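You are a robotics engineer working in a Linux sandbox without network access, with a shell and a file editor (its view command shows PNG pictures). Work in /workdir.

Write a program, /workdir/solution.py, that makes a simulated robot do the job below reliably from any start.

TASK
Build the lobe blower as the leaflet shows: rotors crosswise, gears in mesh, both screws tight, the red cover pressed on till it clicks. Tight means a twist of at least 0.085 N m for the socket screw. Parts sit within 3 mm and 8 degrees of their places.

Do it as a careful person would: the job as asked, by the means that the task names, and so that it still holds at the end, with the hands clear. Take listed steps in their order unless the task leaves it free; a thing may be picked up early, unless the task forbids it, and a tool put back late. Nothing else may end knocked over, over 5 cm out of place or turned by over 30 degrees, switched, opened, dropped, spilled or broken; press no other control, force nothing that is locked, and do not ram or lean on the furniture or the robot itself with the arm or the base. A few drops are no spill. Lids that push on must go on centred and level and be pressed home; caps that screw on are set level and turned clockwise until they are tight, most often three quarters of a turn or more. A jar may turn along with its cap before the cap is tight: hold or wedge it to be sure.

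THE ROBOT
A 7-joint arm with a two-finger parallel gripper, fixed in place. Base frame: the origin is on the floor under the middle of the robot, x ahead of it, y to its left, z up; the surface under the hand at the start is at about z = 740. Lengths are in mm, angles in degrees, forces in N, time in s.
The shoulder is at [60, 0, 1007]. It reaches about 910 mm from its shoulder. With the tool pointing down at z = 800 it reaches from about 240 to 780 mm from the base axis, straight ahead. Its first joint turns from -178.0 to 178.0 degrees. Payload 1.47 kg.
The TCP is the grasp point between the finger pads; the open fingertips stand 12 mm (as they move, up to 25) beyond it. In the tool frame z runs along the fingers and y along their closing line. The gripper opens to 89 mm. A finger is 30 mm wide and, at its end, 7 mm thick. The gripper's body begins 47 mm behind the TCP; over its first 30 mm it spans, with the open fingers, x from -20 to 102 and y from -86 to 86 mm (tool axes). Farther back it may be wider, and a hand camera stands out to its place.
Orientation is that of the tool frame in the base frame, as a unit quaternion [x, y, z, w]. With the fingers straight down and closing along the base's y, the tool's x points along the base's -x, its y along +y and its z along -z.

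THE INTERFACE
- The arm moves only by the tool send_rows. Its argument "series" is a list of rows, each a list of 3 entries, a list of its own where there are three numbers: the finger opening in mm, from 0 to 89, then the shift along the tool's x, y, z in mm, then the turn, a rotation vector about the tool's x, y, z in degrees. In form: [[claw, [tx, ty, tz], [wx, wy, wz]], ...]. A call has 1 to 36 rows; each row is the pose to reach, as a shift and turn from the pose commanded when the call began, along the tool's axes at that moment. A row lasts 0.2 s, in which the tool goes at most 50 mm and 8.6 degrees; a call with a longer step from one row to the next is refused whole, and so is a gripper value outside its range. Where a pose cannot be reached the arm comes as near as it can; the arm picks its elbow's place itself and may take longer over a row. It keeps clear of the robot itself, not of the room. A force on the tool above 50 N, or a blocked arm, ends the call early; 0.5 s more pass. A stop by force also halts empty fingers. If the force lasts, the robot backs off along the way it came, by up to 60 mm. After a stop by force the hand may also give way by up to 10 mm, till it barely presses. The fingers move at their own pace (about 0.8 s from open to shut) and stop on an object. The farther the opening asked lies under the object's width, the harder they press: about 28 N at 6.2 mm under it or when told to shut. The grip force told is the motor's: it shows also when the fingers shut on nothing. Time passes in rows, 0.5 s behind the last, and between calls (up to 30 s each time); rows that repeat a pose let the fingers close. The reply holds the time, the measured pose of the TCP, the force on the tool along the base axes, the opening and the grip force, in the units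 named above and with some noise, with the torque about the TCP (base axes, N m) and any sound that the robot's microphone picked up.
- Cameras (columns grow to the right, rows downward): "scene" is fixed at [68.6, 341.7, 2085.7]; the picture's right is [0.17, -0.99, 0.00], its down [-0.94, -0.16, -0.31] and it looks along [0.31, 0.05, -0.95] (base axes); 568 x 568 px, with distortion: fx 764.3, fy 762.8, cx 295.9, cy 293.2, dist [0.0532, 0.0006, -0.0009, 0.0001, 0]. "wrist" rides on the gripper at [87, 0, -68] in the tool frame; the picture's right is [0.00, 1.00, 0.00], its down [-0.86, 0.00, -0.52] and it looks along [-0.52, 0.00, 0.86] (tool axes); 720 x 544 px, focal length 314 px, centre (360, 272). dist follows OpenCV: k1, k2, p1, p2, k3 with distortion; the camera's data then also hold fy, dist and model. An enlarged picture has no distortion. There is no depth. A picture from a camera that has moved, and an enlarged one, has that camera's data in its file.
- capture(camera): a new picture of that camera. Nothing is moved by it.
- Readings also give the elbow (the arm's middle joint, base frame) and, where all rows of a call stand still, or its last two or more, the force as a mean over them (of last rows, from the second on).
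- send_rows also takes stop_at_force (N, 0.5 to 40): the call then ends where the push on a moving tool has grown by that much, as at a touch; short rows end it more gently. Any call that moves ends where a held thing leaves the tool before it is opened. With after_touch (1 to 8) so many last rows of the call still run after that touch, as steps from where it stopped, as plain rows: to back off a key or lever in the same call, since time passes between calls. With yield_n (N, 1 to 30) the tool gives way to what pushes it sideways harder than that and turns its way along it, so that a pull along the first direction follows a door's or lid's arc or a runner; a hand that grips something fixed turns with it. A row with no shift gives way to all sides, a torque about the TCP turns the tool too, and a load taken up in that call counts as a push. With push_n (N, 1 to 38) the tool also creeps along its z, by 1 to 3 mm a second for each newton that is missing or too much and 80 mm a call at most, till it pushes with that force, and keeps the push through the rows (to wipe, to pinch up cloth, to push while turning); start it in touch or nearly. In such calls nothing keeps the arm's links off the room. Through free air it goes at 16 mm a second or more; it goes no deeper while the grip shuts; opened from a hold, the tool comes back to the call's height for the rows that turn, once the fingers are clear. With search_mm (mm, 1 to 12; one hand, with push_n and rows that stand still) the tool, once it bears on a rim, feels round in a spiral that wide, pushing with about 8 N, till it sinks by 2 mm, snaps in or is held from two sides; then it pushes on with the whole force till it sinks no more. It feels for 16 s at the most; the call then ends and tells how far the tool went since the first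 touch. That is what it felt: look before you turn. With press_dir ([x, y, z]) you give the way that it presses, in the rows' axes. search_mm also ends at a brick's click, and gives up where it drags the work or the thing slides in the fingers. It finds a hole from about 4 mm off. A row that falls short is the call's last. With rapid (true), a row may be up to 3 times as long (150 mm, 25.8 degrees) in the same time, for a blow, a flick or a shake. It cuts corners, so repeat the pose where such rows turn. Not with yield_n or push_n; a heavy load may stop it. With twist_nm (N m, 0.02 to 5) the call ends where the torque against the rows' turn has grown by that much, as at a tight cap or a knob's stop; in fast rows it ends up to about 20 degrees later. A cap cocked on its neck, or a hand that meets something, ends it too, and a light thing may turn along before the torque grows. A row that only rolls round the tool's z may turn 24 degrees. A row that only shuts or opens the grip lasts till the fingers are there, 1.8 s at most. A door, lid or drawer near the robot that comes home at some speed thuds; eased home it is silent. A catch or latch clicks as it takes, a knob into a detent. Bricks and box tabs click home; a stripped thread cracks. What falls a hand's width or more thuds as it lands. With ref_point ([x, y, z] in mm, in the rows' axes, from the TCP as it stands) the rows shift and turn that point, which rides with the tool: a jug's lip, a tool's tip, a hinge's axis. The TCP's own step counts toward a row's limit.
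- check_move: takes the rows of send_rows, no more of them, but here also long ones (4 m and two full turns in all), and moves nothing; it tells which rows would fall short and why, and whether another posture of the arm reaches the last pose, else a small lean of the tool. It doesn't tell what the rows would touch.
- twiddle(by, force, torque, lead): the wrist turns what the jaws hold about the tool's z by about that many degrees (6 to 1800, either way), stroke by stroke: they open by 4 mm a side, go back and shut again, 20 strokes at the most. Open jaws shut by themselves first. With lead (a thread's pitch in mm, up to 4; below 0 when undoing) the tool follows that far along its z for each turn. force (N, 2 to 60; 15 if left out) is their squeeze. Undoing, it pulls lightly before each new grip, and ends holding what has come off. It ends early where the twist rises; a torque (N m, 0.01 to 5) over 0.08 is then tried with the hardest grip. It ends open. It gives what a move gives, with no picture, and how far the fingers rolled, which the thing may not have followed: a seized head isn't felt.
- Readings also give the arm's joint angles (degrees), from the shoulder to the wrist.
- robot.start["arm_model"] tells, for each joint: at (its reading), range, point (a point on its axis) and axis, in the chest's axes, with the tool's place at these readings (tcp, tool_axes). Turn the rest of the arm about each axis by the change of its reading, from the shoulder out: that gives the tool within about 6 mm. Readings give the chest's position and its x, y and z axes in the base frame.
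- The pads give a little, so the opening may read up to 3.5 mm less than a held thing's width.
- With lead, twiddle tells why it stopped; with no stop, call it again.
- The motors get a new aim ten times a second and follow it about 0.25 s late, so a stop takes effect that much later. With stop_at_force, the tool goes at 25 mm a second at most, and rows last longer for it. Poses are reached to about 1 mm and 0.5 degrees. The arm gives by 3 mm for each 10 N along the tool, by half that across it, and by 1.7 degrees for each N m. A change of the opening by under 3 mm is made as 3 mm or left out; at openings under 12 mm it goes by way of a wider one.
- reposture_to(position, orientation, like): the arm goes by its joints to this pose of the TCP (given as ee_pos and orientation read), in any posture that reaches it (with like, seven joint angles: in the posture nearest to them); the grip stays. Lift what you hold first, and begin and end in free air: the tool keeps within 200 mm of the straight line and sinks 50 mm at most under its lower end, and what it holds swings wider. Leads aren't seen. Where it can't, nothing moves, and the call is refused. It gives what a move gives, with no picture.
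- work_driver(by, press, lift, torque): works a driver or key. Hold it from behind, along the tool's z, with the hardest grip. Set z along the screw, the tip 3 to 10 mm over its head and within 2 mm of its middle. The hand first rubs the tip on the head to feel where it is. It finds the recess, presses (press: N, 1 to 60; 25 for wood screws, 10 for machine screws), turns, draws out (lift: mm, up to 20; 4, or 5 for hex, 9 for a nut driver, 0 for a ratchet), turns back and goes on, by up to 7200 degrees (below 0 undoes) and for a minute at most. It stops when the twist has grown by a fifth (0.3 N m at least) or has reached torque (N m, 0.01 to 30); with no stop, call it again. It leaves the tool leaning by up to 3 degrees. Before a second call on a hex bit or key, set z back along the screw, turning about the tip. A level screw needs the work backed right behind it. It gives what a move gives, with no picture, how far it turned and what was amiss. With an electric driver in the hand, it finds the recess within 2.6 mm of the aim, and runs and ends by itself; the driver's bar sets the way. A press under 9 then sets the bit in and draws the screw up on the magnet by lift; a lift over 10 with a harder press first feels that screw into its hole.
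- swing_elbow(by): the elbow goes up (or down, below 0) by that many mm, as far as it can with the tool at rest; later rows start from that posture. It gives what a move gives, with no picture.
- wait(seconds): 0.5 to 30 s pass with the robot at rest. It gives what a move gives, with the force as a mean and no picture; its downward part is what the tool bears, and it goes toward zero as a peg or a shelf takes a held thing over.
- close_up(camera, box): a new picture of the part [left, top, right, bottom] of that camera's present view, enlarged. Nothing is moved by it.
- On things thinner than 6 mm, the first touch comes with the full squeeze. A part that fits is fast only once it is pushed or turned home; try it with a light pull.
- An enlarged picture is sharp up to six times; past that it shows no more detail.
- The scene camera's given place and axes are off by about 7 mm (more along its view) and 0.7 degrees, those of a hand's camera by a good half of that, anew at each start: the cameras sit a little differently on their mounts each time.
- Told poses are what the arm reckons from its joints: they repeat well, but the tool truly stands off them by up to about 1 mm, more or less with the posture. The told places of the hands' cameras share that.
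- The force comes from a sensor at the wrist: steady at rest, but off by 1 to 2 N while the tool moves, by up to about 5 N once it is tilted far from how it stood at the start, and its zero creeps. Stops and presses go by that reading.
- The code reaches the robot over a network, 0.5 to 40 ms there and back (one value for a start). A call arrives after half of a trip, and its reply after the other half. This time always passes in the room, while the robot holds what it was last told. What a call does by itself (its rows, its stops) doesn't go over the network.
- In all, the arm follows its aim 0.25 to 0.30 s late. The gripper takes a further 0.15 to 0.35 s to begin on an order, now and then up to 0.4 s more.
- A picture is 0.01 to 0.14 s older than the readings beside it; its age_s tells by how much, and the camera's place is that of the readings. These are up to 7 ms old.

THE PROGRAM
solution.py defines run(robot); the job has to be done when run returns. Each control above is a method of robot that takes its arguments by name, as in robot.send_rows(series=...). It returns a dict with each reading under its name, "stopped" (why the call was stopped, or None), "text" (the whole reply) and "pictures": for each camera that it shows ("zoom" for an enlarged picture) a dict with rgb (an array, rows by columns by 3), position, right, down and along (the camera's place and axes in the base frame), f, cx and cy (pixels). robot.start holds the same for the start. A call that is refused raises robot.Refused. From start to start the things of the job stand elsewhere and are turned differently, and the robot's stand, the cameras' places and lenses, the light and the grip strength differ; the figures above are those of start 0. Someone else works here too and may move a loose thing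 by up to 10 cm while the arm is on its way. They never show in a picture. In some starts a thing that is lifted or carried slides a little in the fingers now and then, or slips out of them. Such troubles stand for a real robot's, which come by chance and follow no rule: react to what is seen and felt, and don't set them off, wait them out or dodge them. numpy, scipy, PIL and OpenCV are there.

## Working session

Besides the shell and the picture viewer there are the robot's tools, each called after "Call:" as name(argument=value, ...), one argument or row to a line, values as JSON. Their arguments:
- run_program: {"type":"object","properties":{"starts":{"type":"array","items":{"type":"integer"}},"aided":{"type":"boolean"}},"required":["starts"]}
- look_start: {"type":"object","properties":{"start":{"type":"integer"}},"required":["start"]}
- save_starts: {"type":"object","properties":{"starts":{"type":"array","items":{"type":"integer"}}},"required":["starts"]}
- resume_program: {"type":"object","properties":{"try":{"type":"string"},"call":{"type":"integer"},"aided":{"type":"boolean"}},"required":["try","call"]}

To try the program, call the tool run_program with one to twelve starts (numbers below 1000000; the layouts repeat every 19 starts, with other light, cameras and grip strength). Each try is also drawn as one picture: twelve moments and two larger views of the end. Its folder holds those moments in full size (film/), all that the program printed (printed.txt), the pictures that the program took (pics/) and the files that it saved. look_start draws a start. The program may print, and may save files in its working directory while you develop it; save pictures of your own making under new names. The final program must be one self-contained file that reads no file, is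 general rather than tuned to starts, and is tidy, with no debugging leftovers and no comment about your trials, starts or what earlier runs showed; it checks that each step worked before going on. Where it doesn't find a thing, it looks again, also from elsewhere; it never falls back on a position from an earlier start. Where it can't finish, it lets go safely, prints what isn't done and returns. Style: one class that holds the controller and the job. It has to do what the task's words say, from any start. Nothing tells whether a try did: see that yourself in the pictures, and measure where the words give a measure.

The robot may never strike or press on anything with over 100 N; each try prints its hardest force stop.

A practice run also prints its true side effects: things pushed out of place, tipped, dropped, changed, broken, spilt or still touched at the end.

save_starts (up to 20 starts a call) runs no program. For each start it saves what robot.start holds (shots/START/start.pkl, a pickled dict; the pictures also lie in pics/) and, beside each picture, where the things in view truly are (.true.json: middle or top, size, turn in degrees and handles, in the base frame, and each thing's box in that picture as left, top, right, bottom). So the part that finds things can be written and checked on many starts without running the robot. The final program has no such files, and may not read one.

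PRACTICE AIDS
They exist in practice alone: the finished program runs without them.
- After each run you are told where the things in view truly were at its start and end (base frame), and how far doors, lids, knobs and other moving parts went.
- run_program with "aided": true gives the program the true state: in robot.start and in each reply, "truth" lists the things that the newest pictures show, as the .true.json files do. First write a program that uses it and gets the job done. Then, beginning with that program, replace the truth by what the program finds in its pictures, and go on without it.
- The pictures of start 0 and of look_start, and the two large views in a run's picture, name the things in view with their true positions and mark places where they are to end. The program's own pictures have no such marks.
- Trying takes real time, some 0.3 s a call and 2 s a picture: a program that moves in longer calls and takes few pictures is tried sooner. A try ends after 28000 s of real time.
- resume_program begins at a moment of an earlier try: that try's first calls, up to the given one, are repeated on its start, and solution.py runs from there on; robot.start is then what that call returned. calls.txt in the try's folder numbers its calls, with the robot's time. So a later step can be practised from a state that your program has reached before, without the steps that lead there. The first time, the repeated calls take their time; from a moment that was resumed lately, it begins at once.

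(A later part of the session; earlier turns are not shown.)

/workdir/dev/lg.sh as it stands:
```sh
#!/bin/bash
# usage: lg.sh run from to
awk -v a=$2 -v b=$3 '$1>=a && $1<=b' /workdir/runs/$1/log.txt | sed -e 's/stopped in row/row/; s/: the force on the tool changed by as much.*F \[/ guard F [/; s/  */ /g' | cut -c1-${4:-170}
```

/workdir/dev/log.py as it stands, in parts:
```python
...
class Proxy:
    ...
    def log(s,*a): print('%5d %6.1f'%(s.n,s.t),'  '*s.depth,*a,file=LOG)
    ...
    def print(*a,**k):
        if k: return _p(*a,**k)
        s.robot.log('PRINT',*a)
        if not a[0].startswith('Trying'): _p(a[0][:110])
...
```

```bash
cd /workdir; grep -n "> install" runs/028_start38/log.txt | awk '{printf "%s:%s ",$2,$6}'; echo; awk '/> install casing/,/> install head/' runs/028_start38/log.txt | sed 's/  */ /g' | cut -c1-165; dev/lg.sh 028_start38 1215 1275 150
```

```text
45:bearing 119:bearing 222:dowel 297:dowel 369:casing 467:rotor 525:rotor 761:head 823:screw 957:screw 1176:bearing 1255:bearing 1260:bearing 1367:gear 1423:gear 1479:cover 
 369 494.3 > install casing
 369 494.3 choose_grasp casing (58, 0, 180, 21) op 66 fits True tilt 0 pinch [ 0. 0. -6.] r 432 
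 372 498.4 spot casing True pic 38 [1.0] [271.26 376.99 739.64 133.76 0.01] TRUE d=[ 0.7 0. -0.1] dyaw=0.2 tilt=0/0.0 z=[ 0. 37.] 
 382 514.3 measure_grip CLRT pic 39 [0.7, 0.72, 0.72] [-0.1 0.2 -0.1] [0. 0.1 0.2] op 57.9 TRUE d=[ 0.5 -0.5 0.1] dyaw=0.4 tilt=0/0.1 z=[119. 157.] 
 385 518.8 spot base True pic 40 [0.84] [444.79 297.1 739.93 -46.35 0.03] TRUE d=[ 0.2 -0.1 -0.4] dyaw=0.3 tilt=0/0.0 z=[ 0. 25.] 
 389 522.6 measure_grip T pic 41 [0.86, 0.86, 0.88] [-0. 0. -0.] [-0. 0. -0.1] op 57.9 TRUE d=[0.3 0.6 0.5] dyaw=0.1 tilt=0/0.2 z=[ 91. 129.] 
 401 535.4 press z 81.4 short 5.9 F [0.7 0.2 6.6]/5 op 57.9 
 406 540.8 press z 81.3 short 5.8 F [ 0.1 -0.4 5.8]/5 op 57.9 
 411 546.2 press z 81.5 short 6.0 F [ 0.8 -1.6 6.4]/5 op 57.9 
 416 551.6 press z 81.5 short 6.0 F [-0.1 -0.7 5.7]/5 op 57.9 
 421 557.2 press z 81.0 short 5.5 F [-1.8 0.3 5. ]/5 op 57.9 
 427 563.1 measure_grip CLRT pic 42 [0.7, 0.7, 0.7] [-0. -0. -0.] [ 0.1 -0.2 -0. ] op 57.9 TRUE d=[ 0.9 -0.2 -0.1] dyaw=-0.1 tilt=0/0.6 z=[121. 158.] 
 431 567.6 measure_grip T pic 43 [0.86, 0.86, 0.86] [0. 0. 0.] [-0. 0. -0.] op 57.9 TRUE d=[0.4 0.3 0.4] dyaw=0.2 tilt=0/0.4 z=[ 91. 129.] 
 440 577.5 press z 81.4 short 5.9 F [0.3 0.4 6.5]/5 op 57.9 
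 445 582.9 press z 81.5 short 6.0 F [-0.4 -0.5 4. ]/5 op 57.9 
 456 595.3 press z 73.6 short -1.9 F [ 0.2 -0.3 0.3]/5 op 57.9 
 461 603.9 press z 24.7 short 1.4 F [ 0.7 0.7 10. ]/9 op 57.9 
 463 605.8 > draw_near 
 467 610.3 standing casing -0.2 pic 44 [0.95, 0.95] TRUE d=[-0.8 -0.1 -0.4] dyaw=0.3 tilt=0/0.0 z=[25. 62.] 
 467 610.3 > install rotor
 467 610.3 choose_grasp rotor (10, 0, 0, 0) op 26 fits True tilt 0 pinch [ 0. 0. -6.] r 506 
 469 613.9 spot rotor True pic 45 [0.78] [322. 433.05 739.62 41.64 0.01] TRUE d=[-0. -0.1 -0.1] dyaw=0.4 tilt=0/0.0 z=[ 0. 91.] 
 477 624.9 measure_grip CLRT pic 46 [0.84, 0.81, 0.81] [-0.4 -0.2 0. ] [ 0.5 -0.4 -0.6] op 9.9 TRUE d=[1.1 0.4 0.8] dyaw=-0.1 tilt=0/0.5 z=[106. 197.] 
 480 629.2 spot base True pic 47 [0.97] [445.26 296.74 739.78 -46.28 0.03] TRUE d=[-0.3 0.3 -0.3] dyaw=0.3 tilt=0/0.0 z=[ 0. 25.] 
 484 634.0 measure_grip T pic 48 [0.66, 0.72, 0.7] [-0. 0.1 0. ] [-0. -0. 0.1] op 9.9 TRUE d=[0.7 0. 0.2] dyaw=0.3 tilt=0/0.2 z=[ 61. 152.] 
 501 652.8 press z 44.5 short 0.0 F [-0.3 0.2 -0.3]/4 op 9.9 
 514 668.5 press z 18.1 short -0.4 F [-0.5 0.2 0.1]/4 op 9.9 
 519 674.1 press z 12.3 short 1.1 F [-2.3 0.8 8.6]/7 op 9.9 
 525 680.1 standing rotor -0.3 pic 49 [0.95, 0.83] TRUE d=[-0.2 0.7 0.7] dyaw=0.3 tilt=0/0.0 z=[ 13. 104.] 
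 525 680.1 > install rotor
 525 680.1 choose_grasp rotor (10, 0, 0, 0) op 26 fits True tilt 0 pinch [ 0. 0. -6.] r 596 
 528 685.2 spot rotor True pic 50 [0.82] [278.04 554.26 739.55 69.59 0.01] TRUE d=[-0.1 0.7 -0.1] dyaw=0.4 tilt=0/0.0 z=[ 0. 91.] 
 536 696.2 measure_grip CLRT pic 51 [0.86, 0.86, 0.86] [-0.3 0.3 0. ] [-0. -0.4 -0.1] op 9.9 TRUE d=[0.2 0.4 0.2] dyaw=0.3 tilt=0/0.4 z=[105. 196.] 
 538 699.7 spot base True pic 52 [0.98] [444.99 296.9 739.94 -46.25 0.03] TRUE d=[ 0. 0.1 -0.4] dyaw=0.3 tilt=0/0.0 z=[ 0. 25.] 
 541 704.1 measure_grip T pic 53 [0.66, 0.64, 0.65] [-0. 0. 0.] [ 0. -0. 0.1] op 9.9 TRUE d=[0.5 0.2 0.2] dyaw=0.0 tilt=0/0.2 z=[ 59. 150.] 
 557 721.3 press z 49.0 short 4.5 F [-0.8 -0.4 5. ]/4 op 9.9 
 563 727.9 press z 48.7 short 4.2 F [-1.3 0.9 4.1]/4 op 9.9 
 569 734.5 press z 47.8 short 3.3 F [-0.6 0. 4.9]/4 op 9.9 
 574 739.9 press z 47.4 short 2.9 F [ 0.6 -0.7 3.8]/4 op 9.9 
 580 746.5 press z 47.7 short 3.2 F [-0.7 0.1 5.4]/4 op 9.9 
 585 751.6 measure_grip CLRT pic 54 [0.76, 0.67, 0.85] [ 6. 0.2 -0.7] [-0.2 5.2 -0.2] op 9.9 TRUE d=[-0.1 0.1 0.4] dyaw=-0.0 tilt=6/5.3 z=[126. 221.] 
 588 756.6 measure_grip T pic 55 [0.65, 0.71, 0.67] [-0. -0. 0.] [ 0. -0. -0.] op 9.9 TRUE d=[-0.3 -0.1 0.6] dyaw=0.3 tilt=1/0.4 z=[ 60. 152.] 
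 604 773.8 press z 48.9 short 4.4 F [-0.4 0.1 3.9]/4 op 9.9 
 611 781.5 press z 49.0 short 4.5 F [-0.8 -0.5 4.6]/4 op 9.9 
 619 790.4 press z 48.8 short 4.3 F [-0.9 -0.9 5. ]/4 op 9.9 
 626 798.2 press z 48.2 short 3.7 F [-0.9 -0.3 5.2]/4 op 9.9 
 632 804.7 press z 48.6 short 4.1 F [ 0. -0.6 5. ]/4 op 9.9 
 640 813.6 press z 48.3 short 3.8 F [-1.1 -0.6 6.1]/4 op 9.9 
 646 820.5 press z 48.2 short 3.7 F [ 0.3 -1.4 4.6]/4 op 9.9 
 651 825.6 measure_grip CLRT pic 56 [0.71, 0.69, 0.76] [ 4.3 0.2 -0.8] [-0.1 3.9 0.2] op 9.9 TRUE d=[-0.1 0.9 0.2] dyaw=-0.3 tilt=5/4.4 z=[126. 221.] 
 654 830.5 measure_grip T pic 57 [0.68, 0.69, 0.67] [-0. -0. 0.] [ 0. -0. 0.] op 9.9 TRUE d=[0.5 0.5 0.3] dyaw=0.2 tilt=1/0.0 z=[ 60. 152.] 
 668 845.5 press z 49.2 short 4.7 F [-0.7 0.1 4.6]/4 op 9.9 
 675 853.3 press z 48.6 short 4.1 F [-0.8 -0.8 4.7]/4 op 9.9 
 680 858.7 press z 49.5 short 5.0 F [1.4 0.5 4.4]/4 op 9.9 
 687 866.4 press z 48.8 short 4.3 F [-0.9 -0.7 4.5]/4 op 9.9 
 695 875.3 press z 48.4 short 3.9 F [-0.8 -0.9 4.8]/4 op 9.9 
 700 880.4 measure_grip CLRT pic 58 [0.81, 0.81, 0.87] [ 3.5 -0.4 -0.6] [ 0.3 3.3 -0.3] op 9.9 TRUE d=[-0. 0.9 0.2] dyaw=0.0 tilt=4/3.0 z=[126. 220.] 
 703 885.3 measure_grip T pic 59 [0.74, 0.75, 0.74] [-0.1 0. 0. ] [-0. -0. 0.] op 9.9 TRUE d=[0.7 0.8 0.4] dyaw=0.1 tilt=1/0.2 z=[ 60. 152.] 
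 714 897.7 press z 49.3 short 4.8 F [-0.7 -0.9 5.1]/4 op 9.9 
 720 904.3 press z 49.1 short 4.6 F [-0.8 -0.7 5. ]/4 op 9.9 
 726 910.9 press z 49.0 short 4.5 F [-0.1 -1.5 4.9]/4 op 9.9 
 737 923.3 press z 44.3 short -0.2 F [-0.3 -0.1 0. ]/4 op 9.9 
 751 940.4 press z 17.9 short -0.6 F [0.7 0.8 0. ]/4 op 9.9 
 755 944.8 press z 13.1 short 1.7 F [1.4 0.3 7.3]/7 op 9.9 
 761 950.6 standing rotor 0.1 pic 60 [0.91, 0.89] TRUE d=[-0.1 0.7 -0.4] dyaw=0.3 tilt=0/0.0 z=[ 13. 104.] 
 761 950.6 > install head plate
 1220 1616.6 press z 76.0 short 0.5 F [-1.9 -1.9 14.9]/12 op 21.9 
 1225 1622.7 > press_home bearing
 1248 1648.2 press z 86.4 short -1.1 F [-0.3 -0.2 20.6]/44 op 15.9 
 1251 1651.7 press z 86.2 short 1.7 F [-2.6 -0.1 27.4]/27 op 16.5 
 1255 1656.8 > install bearing
 1255 1656.8 choose_grasp bearing (22, 0, 60, -28) op 38 fits False tilt 0 pinch [ 0. 0. -6.] r 828 
 1257 1660.2 spot bearing True pic 89 [0.94] [428.46 742.74 740.06 -0. 0. ] TRUE d=[-0.5 0.3 -0.6] dyaw=0.0 tilt=0/0.0 z=[ 0. 15.] 
 1257 1660.2 RAISE travel RuntimeError('there is no free way')
 1257 1660.2 PRINT Trying again, as there is no free way.
 1257 1660.2 > back_off 
 1260 1664.1 > install bearing
 1260 1664.1 choose_grasp bearing (22, 0, 60, -35) op 38 fits False tilt 0 pinch [ 0. 0. -6.] r 829 
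 1262 1665.3 spot bearing True pic 90 [0.88] [428.37 742.5 739.99 0. 0. ] TRUE d=[-0.4 0.5 -0.5] dyaw=0.0 tilt=0/0.0 z=[ 0. 15.] 
 1270 1678.5 measure_grip CLRT pic 91 [0.96] [-0. 0.2 0. ] [-0. -0. -0.] op 21.6 TRUE d=[-0.7 -0.3 -0.3] dyaw=0.0 tilt=0/0.4 z=[105. 120.] 
 1270 1678.5 > park 
 1272 1679.6 measure_grip CLRT pic 92 [0.95] [-0. -0. 0.] [-0. -0. -0.] op 21.6 TRUE d=[-0.7 -0.3 -0.3] dyaw=0.0 tilt=0/0.4 z=[105. 120.] 
```

```bash
cd /workdir; python3 - <<'EOF'
import re,glob
for d in sorted(glob.glob('runs/02[2578]_*')):
    out=[];g=None
    for l in open(d+'/log.txt'):
        m=re.search(r'choose_grasp (\w+) \((.*?)\) ',l)
        if m:
            if m[1]=='rotor':
                if not(out and out[-1][1]==0 and g): out.append([m[2].replace(' ','')[5:],0])
                else: out[-1][0]=m[2].replace(' ','')[5:]
                g=True
            else: g=None
        m=re.search(r'press z (\S+) short (\S+)',l)
        if m and g and 44<float(m[1])<53 and float(m[2])>1: out[-1][1]+=1
    print(d[5:],out)
EOF
```

```text
022_start0 [['', 2]]
022_start1 []
022_start12 [['', 0]]
022_start13 [['6', 2], ['6', 0]]
022_start14 [['', 0]]
022_start2 [['', 1], ['', 0]]
022_start3 [['', 0]]
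022_start4 [['6', 2], ['6', 0]]
022_start7 [['6', 0]]
022_start8 [['', 1], ['', 0]]
025_start31 [['45,-35', 0]]
025_start32 [['300,0', 15]]
025_start33 [['45,0', 0]]
025_start34 [['345,0', 42], ['330,0', 4]]
027_start32 [['300,0', 2]]
027_start34 [['315,0', 0]]
027_start35 [['30,0', 0]]
027_start36 [['315,0', 2]]
028_start32 [['300,0', 2]]
028_start37 [['300,-14', 0]]
028_start38 [['0,0', 20]]
028_start39 [['15,0', 2]]
028_start42 [['345,-7', 7]]
```

```bash
cd /workdir; ls; wc -l src/*.py; cp -r src src_028; cat src/d_search.py
```

```text
dev
pics
runs
shots
solution.py
src
src_022
src_025
start0
   247 src/a_geom.py
   135 src/b_models.py
   202 src/c_vision.py
   424 src/d_search.py
   313 src/e_class.py
   253 src/f_look.py
   413 src/g_job.py
     4 src/h_run.py
  1991 total


# ----------------------------------------------------------------------------------- search

# The height at which a standing thing shows its colour best, and that colour against the bench's:
# the logarithms of red to green, of blue to green, and of green.
LOOKS = {
    "bench": (0, (0, 0, 0)),
    "leaflet": (1, (-0.1, 0.2, 0.05)),
    "base": (24, (-0.42, 0.2, 0)),
    "dowel rack": (16, (-0.12, 0.19, 0.3)),
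    "screw rack": (31, (-0.12, 0.19, 0.3)),
    "key": (112, (0.3, -0.25, -0.05)),
    "casing": (36, (-0.51, 0.62, -0.2)),
    "cover": (37, (0.92, 0.13, -0.7)),
    "head plate": (9, (-0.12, 0.23, 0.15)),
    "rotor": (45, (-0.12, 0.26, -0.7)),
    "gear": (8, (0.08, -0.3, -0.35)),
    "bearing": (14, (0.08, 0.19, -0.2)),
    "dowel": (60, (-0.1, 0.2, -0.1)),
    "screw": (50, (-0.12, 0.26, -1.0)),
    "fallen bearing": (11, (-0.1, 0.2, -0.1)),
    "fallen screw": (4, (-0.09, 0.2, -1.45)),
}
STANDS = {"leaflet": frame((0, 0, 134), (55, 0, 0)), "key": flat(z=5), "dowel": flat(z=5), "screw": flat(z=5)}
# The tilts, each with a roll about its own axis, near which a part that fell comes to rest.
RESTS = {
    "bearing": ((0, 0), (90, 0)),
    "dowel": ((0, 0), (90, 0), (68, 0)),
    "casing": ((0, 0), (90, 0)),
    "rotor": ((0, 0), (90, 0), (90, 45), (90, 90), (90, 135)),
    "head plate": ((0, 0), (180, 0)),
    "screw": ((0, 0), (88, 0), (65, 0), (115, 0), (180, 0)),
    "gear": ((0, 0), (90, 0), (135, 0), (180, 0)),
    "cover": ((0, 0), (90, 0), (180, 0)),
    "key": ((0, 0), (88, 0), (70, 0), (120, 0), (180, 0)),
}
REVERSIBLE = ("bearing", "dowel", "casing")
BENCH = ((-100, 1000), (-800, 1000))


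def likeness(views, eye, kind, points):
    """How much the pictures agree, from 0 to 1, that a grid of points has the colour of a kind."""
    colour, total, weights = np.array(LOOKS[kind][1]), 0.0, 1e-13
    width = np.array([1, 1, 0]) * (0.07 + 0.3 * norm(colour[:2])) + (0, 0, 0.55)
    for view in views:
        camera = view.tool @ eye
        seen = hues(sample(view.log, project(view, camera, points))) - view.bench
        tint = np.exp(-(((seen - colour) / width) ** 2).sum(-1))
        weight = np.isfinite(tint) / ((points - camera[:3, 3]) ** 2).sum(-1) ** 2
        total, weights = total + np.nan_to_num(tint) * weight, weights + weight
    return total / weights


def stencil(kind, rest, height, step):
    """Points that should show a thing's colour and points round them that shouldn't, as it rests on the bench."""
    if kind == "leaflet":
        card = moved(rest, list(product(np.arange(-255, 256, 10), np.arange(-155, 50, 40), [0]))).round(3)
        inside = abs(card[:, 0]) < 215
        return card[inside], np.vstack([card[~inside], card[card[:, 2] < 9] - (0, 18, 0)])
    ticks = np.arange(-MODELS[kind].size - 12, MODELS[kind].size + 12, step / 2)
    plane = np.stack(np.meshgrid(ticks, ticks, [height]), -1)[:, :, 0]
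    inside = gap(moved(inv(rest), plane), MODELS[kind].solids) < 0
    away = cv2.distanceTransform((~inside).astype(np.uint8), cv2.DIST_L2, 3) * step / 2
    return plane[inside], plane[(away > step) & (away < 3 * step + 3)]


def patches(views, eye, kind, rest, height, table, area):
    """Poses within an area, likeliest first, at which a patch has a kind's colour and shape.

    rest is how the thing lies on the bench, and height how far over the bench it is looked for."""
    shape = MODELS[kind]
    step = 8 if kind == "leaflet" else np.clip(shape.size / 40, 2, 5)
    grid = np.stack(np.meshgrid(*(np.arange(*span, step) for span in area), [table], indexing="ij"), -1)[:, :, 0]
    inside, ring = stencil(kind, rest, height, step)
    points = np.vstack([inside, ring])
    weights = np.r_[np.full(len(inside), 1 / len(inside)), np.full(len(ring), -1 / len(ring))]
    layers = {z: likeness(views, eye, kind, grid + z * UP).astype(np.float32) for z in np.unique(points[:, 2])}
    half = int(norm(points[:, :2], axis=1).max() / step) + 1
    yaws = np.arange(0, max(shape.period, 1) if tilt_of(rest) < 1 else 360, np.clip(900 / shape.size, 3, 15))
    scores = np.zeros((len(yaws), *grid.shape[:2]), np.float32)
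    for (score, yaw), (z, layer) in product(zip(scores, yaws), layers.items()):
        kernel, level = np.zeros((2 * half + 1, 2 * half + 1)), points[:, 2] == z
        cells = (moved(flat(yaw=yaw), points[level])[:, :2] / step).round().astype(int) + half
        np.add.at(kernel, tuple(cells.T), weights[level])
        score += cv2.filter2D(layer, -1, kernel, borderType=cv2.BORDER_REPLICATE)
    best = scores.max(0)
    peaks = np.argwhere((best == cv2.dilate(best, np.ones((9, 9)))) & (best > 0.05))
    return sorted(((best[i, j], flat(*grid[i, j], yaws[scores[:, i, j].argmax()]) @ rest) for i, j in peaks),
                  key=lambda patch: -patch[0])


def resting(kind, turn):
    """The pose in which a thing that is turned like this lies with its middle over the origin."""
    pose = turn @ frame(-MODELS[kind].middle)
    return shifted(pose, -moved(pose, MODELS[kind].points)[:, 2].min() * UP)


def rests(kind):
    return [resting(kind, frame(turn=(tilt, 0, 0)) @ flat(yaw=roll)) for tilt, roll in RESTS[kind]]


def middle_of(kind, pose):
    return moved(pose, MODELS[kind].middle)


def righted(kind, pose, up=UP):
    """The same pose, told with the top towards up if both ends of the part are alike."""
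    flip = kind in REVERSIBLE and pose[:3, 2] @ up < 0
    return pose @ frame(MODELS[kind].height * UP, (180, 0, 0)) if flip else pose


def guise(kind):
    """The model by which a fallen part is searched for."""
    return f"fallen {kind}" if f"fallen {kind}" in MODELS else kind


def align(views, eye, kind, pose, reach, turns=(0,), step=None, axis=UP, rises=(0,)):
    """The pose nearby, shifted and turned about an axis, at which the edges suit the pictures best, and how well."""
    step = step or reach / 5
    ticks = np.arange(-reach, reach + step / 2, step)
    shifts, pivot = np.array(list(product(ticks, ticks, rises))), frame(middle_of(kind, pose))
    weights = np.array([norm((view.tool @ eye)[:3, 3] - pose[:3, 3]) ** -4 for view in views])
    best = (-1.0, pose)
    for turn in turns:
        turned = pivot @ frame(turn=turn * axis) @ inv(pivot) @ pose
        total, seen = np.tensordot(weights, [match(view, eye, kind, turned, shifts, max(0.7 * step, 0.4))
                                             for view in views], 1)
        scores = total / np.maximum(seen, 0.6 * weights.max())
        best = max(best, (scores.max(), shifted(turned, shifts[scores.argmax()])), key=lambda found: found[0])
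    return best


def slid(view, eye, kind, pose, pivot, turns, slides):
    """The pose that suits a picture best when a thing turns about the y of its frame pivot and slides upwards."""
    best, shifts = (-1.0, pose), np.outer(slides, UP)
    for turn in turns:
        turned = pose @ pivot @ frame(turn=(0, turn, 0)) @ inv(pivot)
        scores = match(view, eye, kind, turned, shifts, 0.8)[0] - 0.003 * (abs(shifts[:, 2]) + min(abs(turn), 30) / 3)
        best = max(best, (scores.max(), shifted(turned, shifts[scores.argmax()])), key=lambda found: found[0])
    return best[1]


def unhidden(views):
    """The same pictures with only the fingers taken to be in the way, which is quicker."""
    return [SimpleNamespace(**{**vars(view), "hidden": view.hidden[:1]}) for view in views]


def home_in(views, eye, kind, pose, shares):
    """Like align, but for a thing that may lie higher or lean; the search narrows by these shares of its full width."""
    reach = np.clip(MODELS[kind].size / 7, 9, 18)
    for share, axis in product(shares, range(3 if MODELS[guise(kind)].period else 2)):
        score, pose = align(views, eye, guise(kind), pose, reach * share, np.arange(-2, 3) * 10 * share, reach * share / 3,
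                            pose[:3, axis], np.arange(-3, 4) * reach * share / 3)
    return score, pose


def on_bench(views, eye, kind, pose, table):
    """Whether the bench shows round the foot of a thing."""
    rim = moved(pose, MODELS[kind].points)
    rim = (rim[rim[:, 2] < rim[:, 2].min() + 3] * (1, 1, 0) + table * UP)[::4]
    around = np.array([rim + 45 * heading(angle) for angle in range(0, 360, 45)])
    return likeness(views, eye, "bench", around).max(0).mean() > 0.3


def strays(views, eye, kind, table, area, others):
    """Where a part that fell or was moved may be within an area, however it lies, best first."""
    views, found = unhidden(views), []
    alike = [other for other in others if other.kind == kind]
    loose = [other for other in others if other.kind in RESTS and other.seat is None or other.kind == "leaflet"]
    fixed = [other for other in others if other.kind not in RESTS]
    for rest, rise in product(rests(kind), (0, 24)):
        standing = tilt_of(rest) < 1
        shape = kind if standing or guise(kind) not in LOOKS else guise(kind)
        height = LOOKS[kind][0] if standing else middle_of(kind, rest)[2]
        free = ((likely, pose) for likely, pose in patches(views, eye, shape, rest, height, table + rise, area)[:40]
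                if not any(overlap(kind, pose, other) for other in alike)
                and (on_bench(views, eye, kind, pose, table) or any(overlap(kind, pose, other) for other in fixed)))
        for likely, pose in islice(free, 4):
            level = align(views, eye, guise(kind), pose, 6, (-10, -5, 0, 5, 10), 1.5)
            leaning = home_in(views, eye, kind, pose, (1, 0.5))
            score, pose = leaning if leaning[0] > level[0] + 0.1 else level
            if middle_of(kind, pose)[2] > table - 3 and not any(overlap(kind, pose, other) for other in alike):
                doubt = sum(any(overlap(kind, pose, other) for other in group) for group in (loose, loose, fixed))
                found.append(SimpleNamespace(kind=kind, pose=pose, merit=score * likely ** 0.25 * 0.65 ** doubt))
    return sorted(found, key=lambda stray: -stray.merit)


def make_out(views, eye, kind, guesses, floors):
    """Ways in which a part may lie near some guesses, best first: flat on one of the floors, or anyhow.

    Each comes with the share of its edges that agree with the pictures and the weight of that evidence."""
    quick, shape = unhidden(views), MODELS[kind]
    place, starts, found = middle_of(kind, guesses[0]), list(guesses), []
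    for rest, floor in product(rests(kind), floors):
        lying = 1 < tilt_of(rest) < 179
        yaws = range(0, 360 if lying else MODELS[guise(kind)].period or 1, 15 if shape.size < 70 else 8)
        pose = align(quick, eye, guise(kind), flat(*place[:2], floor) @ rest, np.clip(shape.size / 4, 12, 24), yaws, 2)[1]
        centre = frame(moved(pose, shape.height / 2 * UP))
        starts += [pose, centre @ flat(yaw=180) @ inv(centre) @ pose] if lying and kind == "screw" else [pose]
    starts = [align(quick, eye, guise(kind), pose, 3, np.arange(-8, 9, 2), 0.75)[1] for pose in starts]
    for pose, level in product(starts, (True, False)):
        if not level:
            pose = home_in(quick, eye, kind, pose, (0.6, 0.35, 0.2))[1]
        if kind == "gear":
            pose = align(quick, eye, kind, pose, 1, range(0, 180, 4), 0.5, pose[:3, 2])[1]
        for name in {kind} if kind == "gear" else {kind, guise(kind)}:
            fitted = fit(views, eye, name, pose, (2, 2, 0.3, 0.3, 0.3, 3) if level else (3, 3, 3, 4, 4, 4), (2.5, 1.2, 0.7),
                         inv(pose) @ frame(middle_of(kind, pose)))[0]
            agree = agreeing([trace(view, eye, name, fitted, 0.7) for view in views], eye, fitted)
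            clear = moved(fitted, shape.points)[:, 2].min() - np.array(list(floors))
            if clear.max() > -3:
                bonus = 0.05 * (level and abs(clear).min() < 1)
                found.append(SimpleNamespace(pose=righted(kind, shifted(fitted, max(-clear.max(), 0) * UP)), agree=agree.mean(),
                                             evidence=(agree.mean() - 0.4 + bonus) * len(agree) ** 0.5))
    return sorted(found, key=lambda way: -way.evidence)


def overlap(kind, pose, other):
    """Whether a thing at a pose would stand where another does, as seen from above."""
    first, second = moved(pose, MODELS[kind].points), moved(other.pose, MODELS[other.kind].points)
    hulls = [cv2.convexHull(points[:, :2].astype(np.float32)) for points in (first, second)]
    return cv2.intersectConvexConvex(*hulls)[0] > 0.4 * min(map(cv2.contourArea, hulls))


def candidates(views, eye, kind, table, area, others, count):
    """Standing things of a kind that the pictures show within an area and clear of the others, best first."""
    shape, found = MODELS[kind], []
    for likely, pose in patches(views, eye, kind, STANDS.get(kind, np.eye(4)), LOOKS[kind][0], table, area):
        if len(found) >= count:
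            break
        if any(overlap(kind, pose, other) for other in others + found) or not on_bench(views, eye, kind, pose, table):
            continue
        reach, turn = np.clip(shape.size / 15, 7, 35), np.clip(600 / shape.size, 2, 7) * (shape.period > 0)
        for share in (1, 0.35):
            score, pose = align(views, eye, kind, pose, reach * share, np.unique(np.arange(-2, 3) * turn * share))
        found.append(SimpleNamespace(kind=kind, pose=pose, merit=score * np.sqrt(likely)))
    return sorted(found, key=lambda thing: -thing.merit)


def pins(views, eye, kind, rack):
    """Dowels or screws that stand along the middle of a rack, best first."""
    length, found = MODELS[rack.kind].solids[0, 2], []
    tries = [align(views, eye, kind, rack.pose @ flat(x) @ STANDS[kind], 6) for x in np.arange(10 - length, length, 10)]
    for score, pose in sorted(tries, key=lambda attempt: -attempt[0]):
        if all(apart(pose, other.pose)[0] > 15 for other in found):
            found.append(SimpleNamespace(kind=kind, pose=pose, merit=score / 2))
    return found


def out_side(views, eye, pose):
    """1 if the base's OUT label, which has more ink than IN, lies on its +y side, else -1."""
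    label = np.stack(np.meshgrid(np.arange(-9.5, 9.6, 0.25), np.arange(37, 45, 0.25), [25]), -1)[:, :, 0]
    votes = []
    for view in views:
        ink = [sample(view.log, project(view, inv(pose) @ view.tool @ eye, label * (1, side, 1)))[..., 1]
               for side in (1, -1)]
        shares = [(patch < np.percentile(patch, 85) - 0.35).mean() for patch in ink]
        votes.append(shares[0] - shares[1] if np.isfinite(ink).all() else 0)
    return 1 if np.sign(votes).sum() >= 0 else -1


# ------------------------------------------------------------------------------------- plan

STOCK = {"leaflet": 1, "base": 1, "dowel rack": 1, "screw rack": 1, "key": 1, "dowel": 2, "screw": 2, "casing": 1,
         "cover": 1, "head plate": 1, "rotor": 2, "gear": 2, "bearing": 4}
RACKS = {"dowel": "dowel rack", "screw": "screw rack", "key": "screw rack"}
HOLES = {"dowel": "dowel hole", "screw": "screw hole", "key": "screw hole"}
ANY_TURN, BOTH_WAYS = range(0, 360, 15), (0, 180)
LEANS = (0, 7, 14, 21, 28, 35, 42, 50)


def grasps(turns, width, low, fit_lean, places=(0,), leans=LEANS, corner=8, back_lean=50):
    """Ways to hold a part where it is this wide, with the fingertips' lower corner this far above its foot.

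    Those that lean by more than fit_lean only serve to bring the part nearer. Those that lean by more than
    back_lean with the camera on top hide the part's foot, and are a last resort."""
    found = []
    for x, turn, lean in product(places, turns, sorted({side * lean for lean in leans for side in (-1, 1)})):
        slope, aside = np.radians(lean), np.clip(lean / 2, -corner, corner)
        tips = flat(x, 0, low + 15 * abs(np.sin(slope)), turn) @ frame((-aside * np.cos(slope), 0, 0), (0, lean, 0))
        found.append(SimpleNamespace(
            name=(width, x, turn, lean), grip=inv(tips @ FINGERS_DOWN @ flat(z=-fingertip(width))), width=width,
            pinch=(fingertip(width) - 6) * UP, cost=abs(lean) / 2.5 + 25 * (lean < -back_lean), fits=abs(lean) <= fit_lean, tilt=0))
    return found


GRASPS = {
    "bearing": grasps(ANY_TURN, 22, 7, 7, leans=LEANS[:2]) + grasps(ANY_TURN, 22, 3, -1),
    "dowel": grasps(ANY_TURN, 8, 42, 50),
    "casing": (grasps(BOTH_WAYS, 58, 12, 21) + grasps(BOTH_WAYS, 58, 6, -1, (-25, 25), LEANS[2:])
               + grasps((90, 270), 30, 23, -1, (-50, 50), (42, 50), 15)),
    "rotor": grasps(ANY_TURN, 10, 58, 35),
    "head plate": (grasps(BOTH_WAYS, 58, 2, 7) + grasps(BOTH_WAYS, 58, 2, -1, (-20, 20), LEANS[1:])
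                   + grasps((90, 270), 71, 11, -1, corner=13)),
    "screw": grasps(ANY_TURN, 10, 52, 50),
    "gear": grasps(ANY_TURN, 20, 10, 7, corner=11),
    "cover": grasps(BOTH_WAYS, 46, 18, 21) + grasps((90, 270), 78, 14, -1),
    "key": grasps(BOTH_WAYS, 14, 96, 50, back_lean=0),
}

# Where the fingers can close on a part that fell: its width there, which of its axes they close along
# (None: straight across a round part), and the x, y and z of the places.
JAWS = {
    "bearing": [(22, None, [0], [0], [3.5, 7.5, 11.5]), (15, 2, [0], [0], [7.5])],
    "dowel": [(8, None, [0], [0], [4, 16, 28, 44, 56, 68]), (72, 2, [0], [0], [36])],
    "casing": [(58, 1, [-45, 0, 45], [0], [9, 28]), (37, 2, [-45, 0, 45], [-24, 24], [18.5])],
    "rotor": [(10, None, [0], [0], [5, 60, 70]), (47, 0, [0], [0], [18, 30, 42]), (23, 1, [-12, 12], [0], [20, 42])],
    "head plate": [(58, 1, [-50, -25, 0, 25, 50], [0], [5]), (10, 2, [-56, 56], [-20, 0, 20], [5])],
    "screw": [(10, None, [0], [0], [58]), (6, None, [0], [0], [5, 16, 27, 38, 46]), (61, 2, [0], [0], [30.5])],
    "gear": [(20, None, [0], [0], [13]), (34, None, [0], [0], [4.5]), (17, 2, [0], [0], [8.5])],
    "cover": [(46, 1, [-10, 10], [0], [8, 30]), (78, 0, [0], [0], [8, 19, 30]), (38, 2, [-10, 10], [-19, 19], [19])],
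    "key": [(72, 0, [0], [0], [105.5]), (14, 1, [-25, 0, 25], [0], [105.5]), (5.5, None, [0], [0], [25, 50, 72])],
}
# The tilts from which a part that is let go comes to stand.
TIPPING = {"bearing": (0, 15, 30), "casing": (0, 20, 42), "head plate": (0, 20, 40, 60), "gear": (0, 20, 40, 55),
           "cover": (0, 15, 30)}


def landing(kind, grip, tilt):
    """How a held part meets the bench when it is tilted so that the hand leans less; its top then points along -x."""
    turn = frame(turn=tilt * unit(np.cross(UP, grip[2, :3])))
    return resting(kind, flat(yaw=180 - np.degrees(np.arctan2(turn[1, 2], turn[0, 2]))) @ turn)


def comes_free(kind, pose, grip, opening):
    """Whether fingers that are this far open can leave a part upwards, and come down on it."""
    tool = pose @ inv(grip)
    return all(gap(moved(inv(shifted(tool, rise * way_up(tool))) @ pose, MODELS[kind].points), hand(round(opening))).min() > 0
               for rise in (0, 9, 20, 35))


def lands(kind, grip, width, tilt):
    """Whether a part that is so held can be put down at this tilt."""
    pose = landing(kind, grip, tilt)
    tool = pose @ inv(grip)
    return tool[2, 2] < -0.25 and underside(tool, width) > 0.6 and comes_free(kind, pose, grip, width + 6)


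def rescues(kind, pose, table):
    """Ways to hold a part that lies or leans, each with the tilt at which it can then be put down."""
    found = []
    level = pose[:3, 0] if abs(pose[2, 2]) > 0.98 else unit(np.cross(pose[:3, 2], UP))
    for (width, axis, *places), roll in product(JAWS[kind], range(-75, 76, 25)):
        across = moved(frame(turn=roll * pose[:3, 2]), level) if axis is None else pose[:3, axis]
        if abs(across[2]) > 0.55 or roll and axis is not None:
            continue
        across = unit(across * (1, 1, abs(across[2]) > 0.06))
        down = unit(across * across[2] - UP)
        for place, side, lean, aside in product(product(*places), (1, -1), range(-60, 61, 10), (0, 7, -7, 13, -13)):
            tips = frame(moved(pose, place))
            tips[:3, :3] = np.c_[side * np.cross(across, down), side * across, down]
            touching = tips @ frame(turn=(0, lean, 0)) @ flat(-aside, 0, -fingertip(width))
            spare = (min(underside(touching, opening) for opening in (width, width + 8)) - table - 0.8) / -touching[2, 2]
            for depth in {min(spare, 8), min(spare, 2.5)}:
                margin, tool = min(depth, 15 - abs(aside)), touching @ flat(z=depth)
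                grip = inv(tool) @ pose
                if margin < 1.5 or not posture(tool) or not comes_free(kind, pose, grip, width + 3):
                    continue
                held = righted(kind, grip, -UP)
                cost = 12 / margin + abs(lean) / 20 + abs(roll) / 25 + 5 * abs(across[2]) + norm(place - MODELS[kind].middle) / 20
                for tilts in (TIPPING.get(kind, (0,)), (90,)):
                    for tilt in islice((tilt for tilt in tilts if lands(kind, held, width, tilt)), 1):
                        found.append(SimpleNamespace(
                            name=(width, place, lean), grip=grip, width=width, pinch=moved(grip, place), fits=False, tilt=tilt,
                            cost=cost + abs(180 - tilt_of(held) - tilt) / 12 + tilt / 6))
    return found


def way_in(gates, feel=5, push=7, depth=6.5, twist=0, entry=0):
    """How a part is felt into a place.

    gates: heights of its foot at which it has to find a hole or a pin; depth: how far it is pushed through
    each of them; feel and push: the forces that it may take at a gate and at the end; twist: the turn that is
    tried when it sticks; entry: how far along the base it is held off at the first gate, for more room."""
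    return SimpleNamespace(gates=gates, feel=feel, push=push, depth=depth, twist=twist, entry=entry)


def step(kind, place, foot, way, turn=0, let_go=None, tips=None):
    """Where a part goes on the base and the way there.

    let_go: the height at which the fingers leave it; tips: the opening with which they then press it home."""
    return SimpleNamespace(kind=kind, seat=flat(*place, foot, turn), drop=flat(*place, let_go or foot, turn),
                           way=way, tips=tips, part=None, doubts=0)


def plan():
    """The leaflet's steps: those before the screws, the screws, and those after them."""
    crosswise = list(zip(AXES, (0, 90)))
    return (
        [step("bearing", axis, 10, way_in([27], 13, 15, 4.5), let_go=21.5, tips=0) for axis in AXES]
        + [step("dowel", hole, 10, way_in([26.8], 8, 22, 4.5), tips=0) for hole in DOWEL_HOLES]
        + [step("casing", (0, 0), 25, way_in([82], push=9, twist=0.5))]
        + [step("rotor", axis, 13, way_in([51, 25], 3.5, twist=3, entry=1.5), turn) for axis, turn in crosswise]
        + [step("head plate", (0, 0), 62, way_in([104, 84], push=9, twist=0.5))],
        [step("screw", hole, 17, way_in([72], 3), let_go=22.5) for hole in SCREW_HOLES],
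        [step("bearing", axis, 72, way_in([104, 86], 6, 12, 4.5), let_go=77, tips=16) for axis in AXES]
        + [step("gear", axis, 87, way_in([104, 96], twist=6), turn) for axis, turn in crosswise]
        + [step("cover", (0, 0), 72, way_in([104, 81], 6, 15, 4.5, twist=2), tips=0)])


def nudges(twist, across):
    """Rounds of shifts and turns to try, the likeliest first, when a part doesn't find its way in.

    across is the line on which the fingers close; a part's place is least certain at right angles to it."""
    def ring(radius, *angles):
        return [flat(*moved(flat(yaw=90 + angle), radius * across)) for angle in angles]

    def turns(share):
        return [flat(yaw=side * share * twist) for side in (1, -1) if twist]

    return [ring(0, 0) + ring(1.1, 0, 180) + turns(1), ring(0, 0) + ring(1.1, 60, 240, 120, 300) + turns(2),
            ring(2.2, 0, 180, 72, 252, 108), ring(2.2, 288, 36, 216, 144, 324)]


def swings(across):
    """Like a round of nudges, for a pin that may have swung about the line on which the fingers close."""
    ways = [(1.2 * along + 0.6 * side, side) for along in range(-6, 7) for side in (0, 1, -1)]
    return [flat(*along * np.cross(UP, across) + side * across)
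            for along, side in sorted(ways, key=lambda way: np.hypot(way[0], 5 * way[1]))]


TIGHT = 150.0  # N mm; the screws need 85
KEY_SWEEP = 76.0
```

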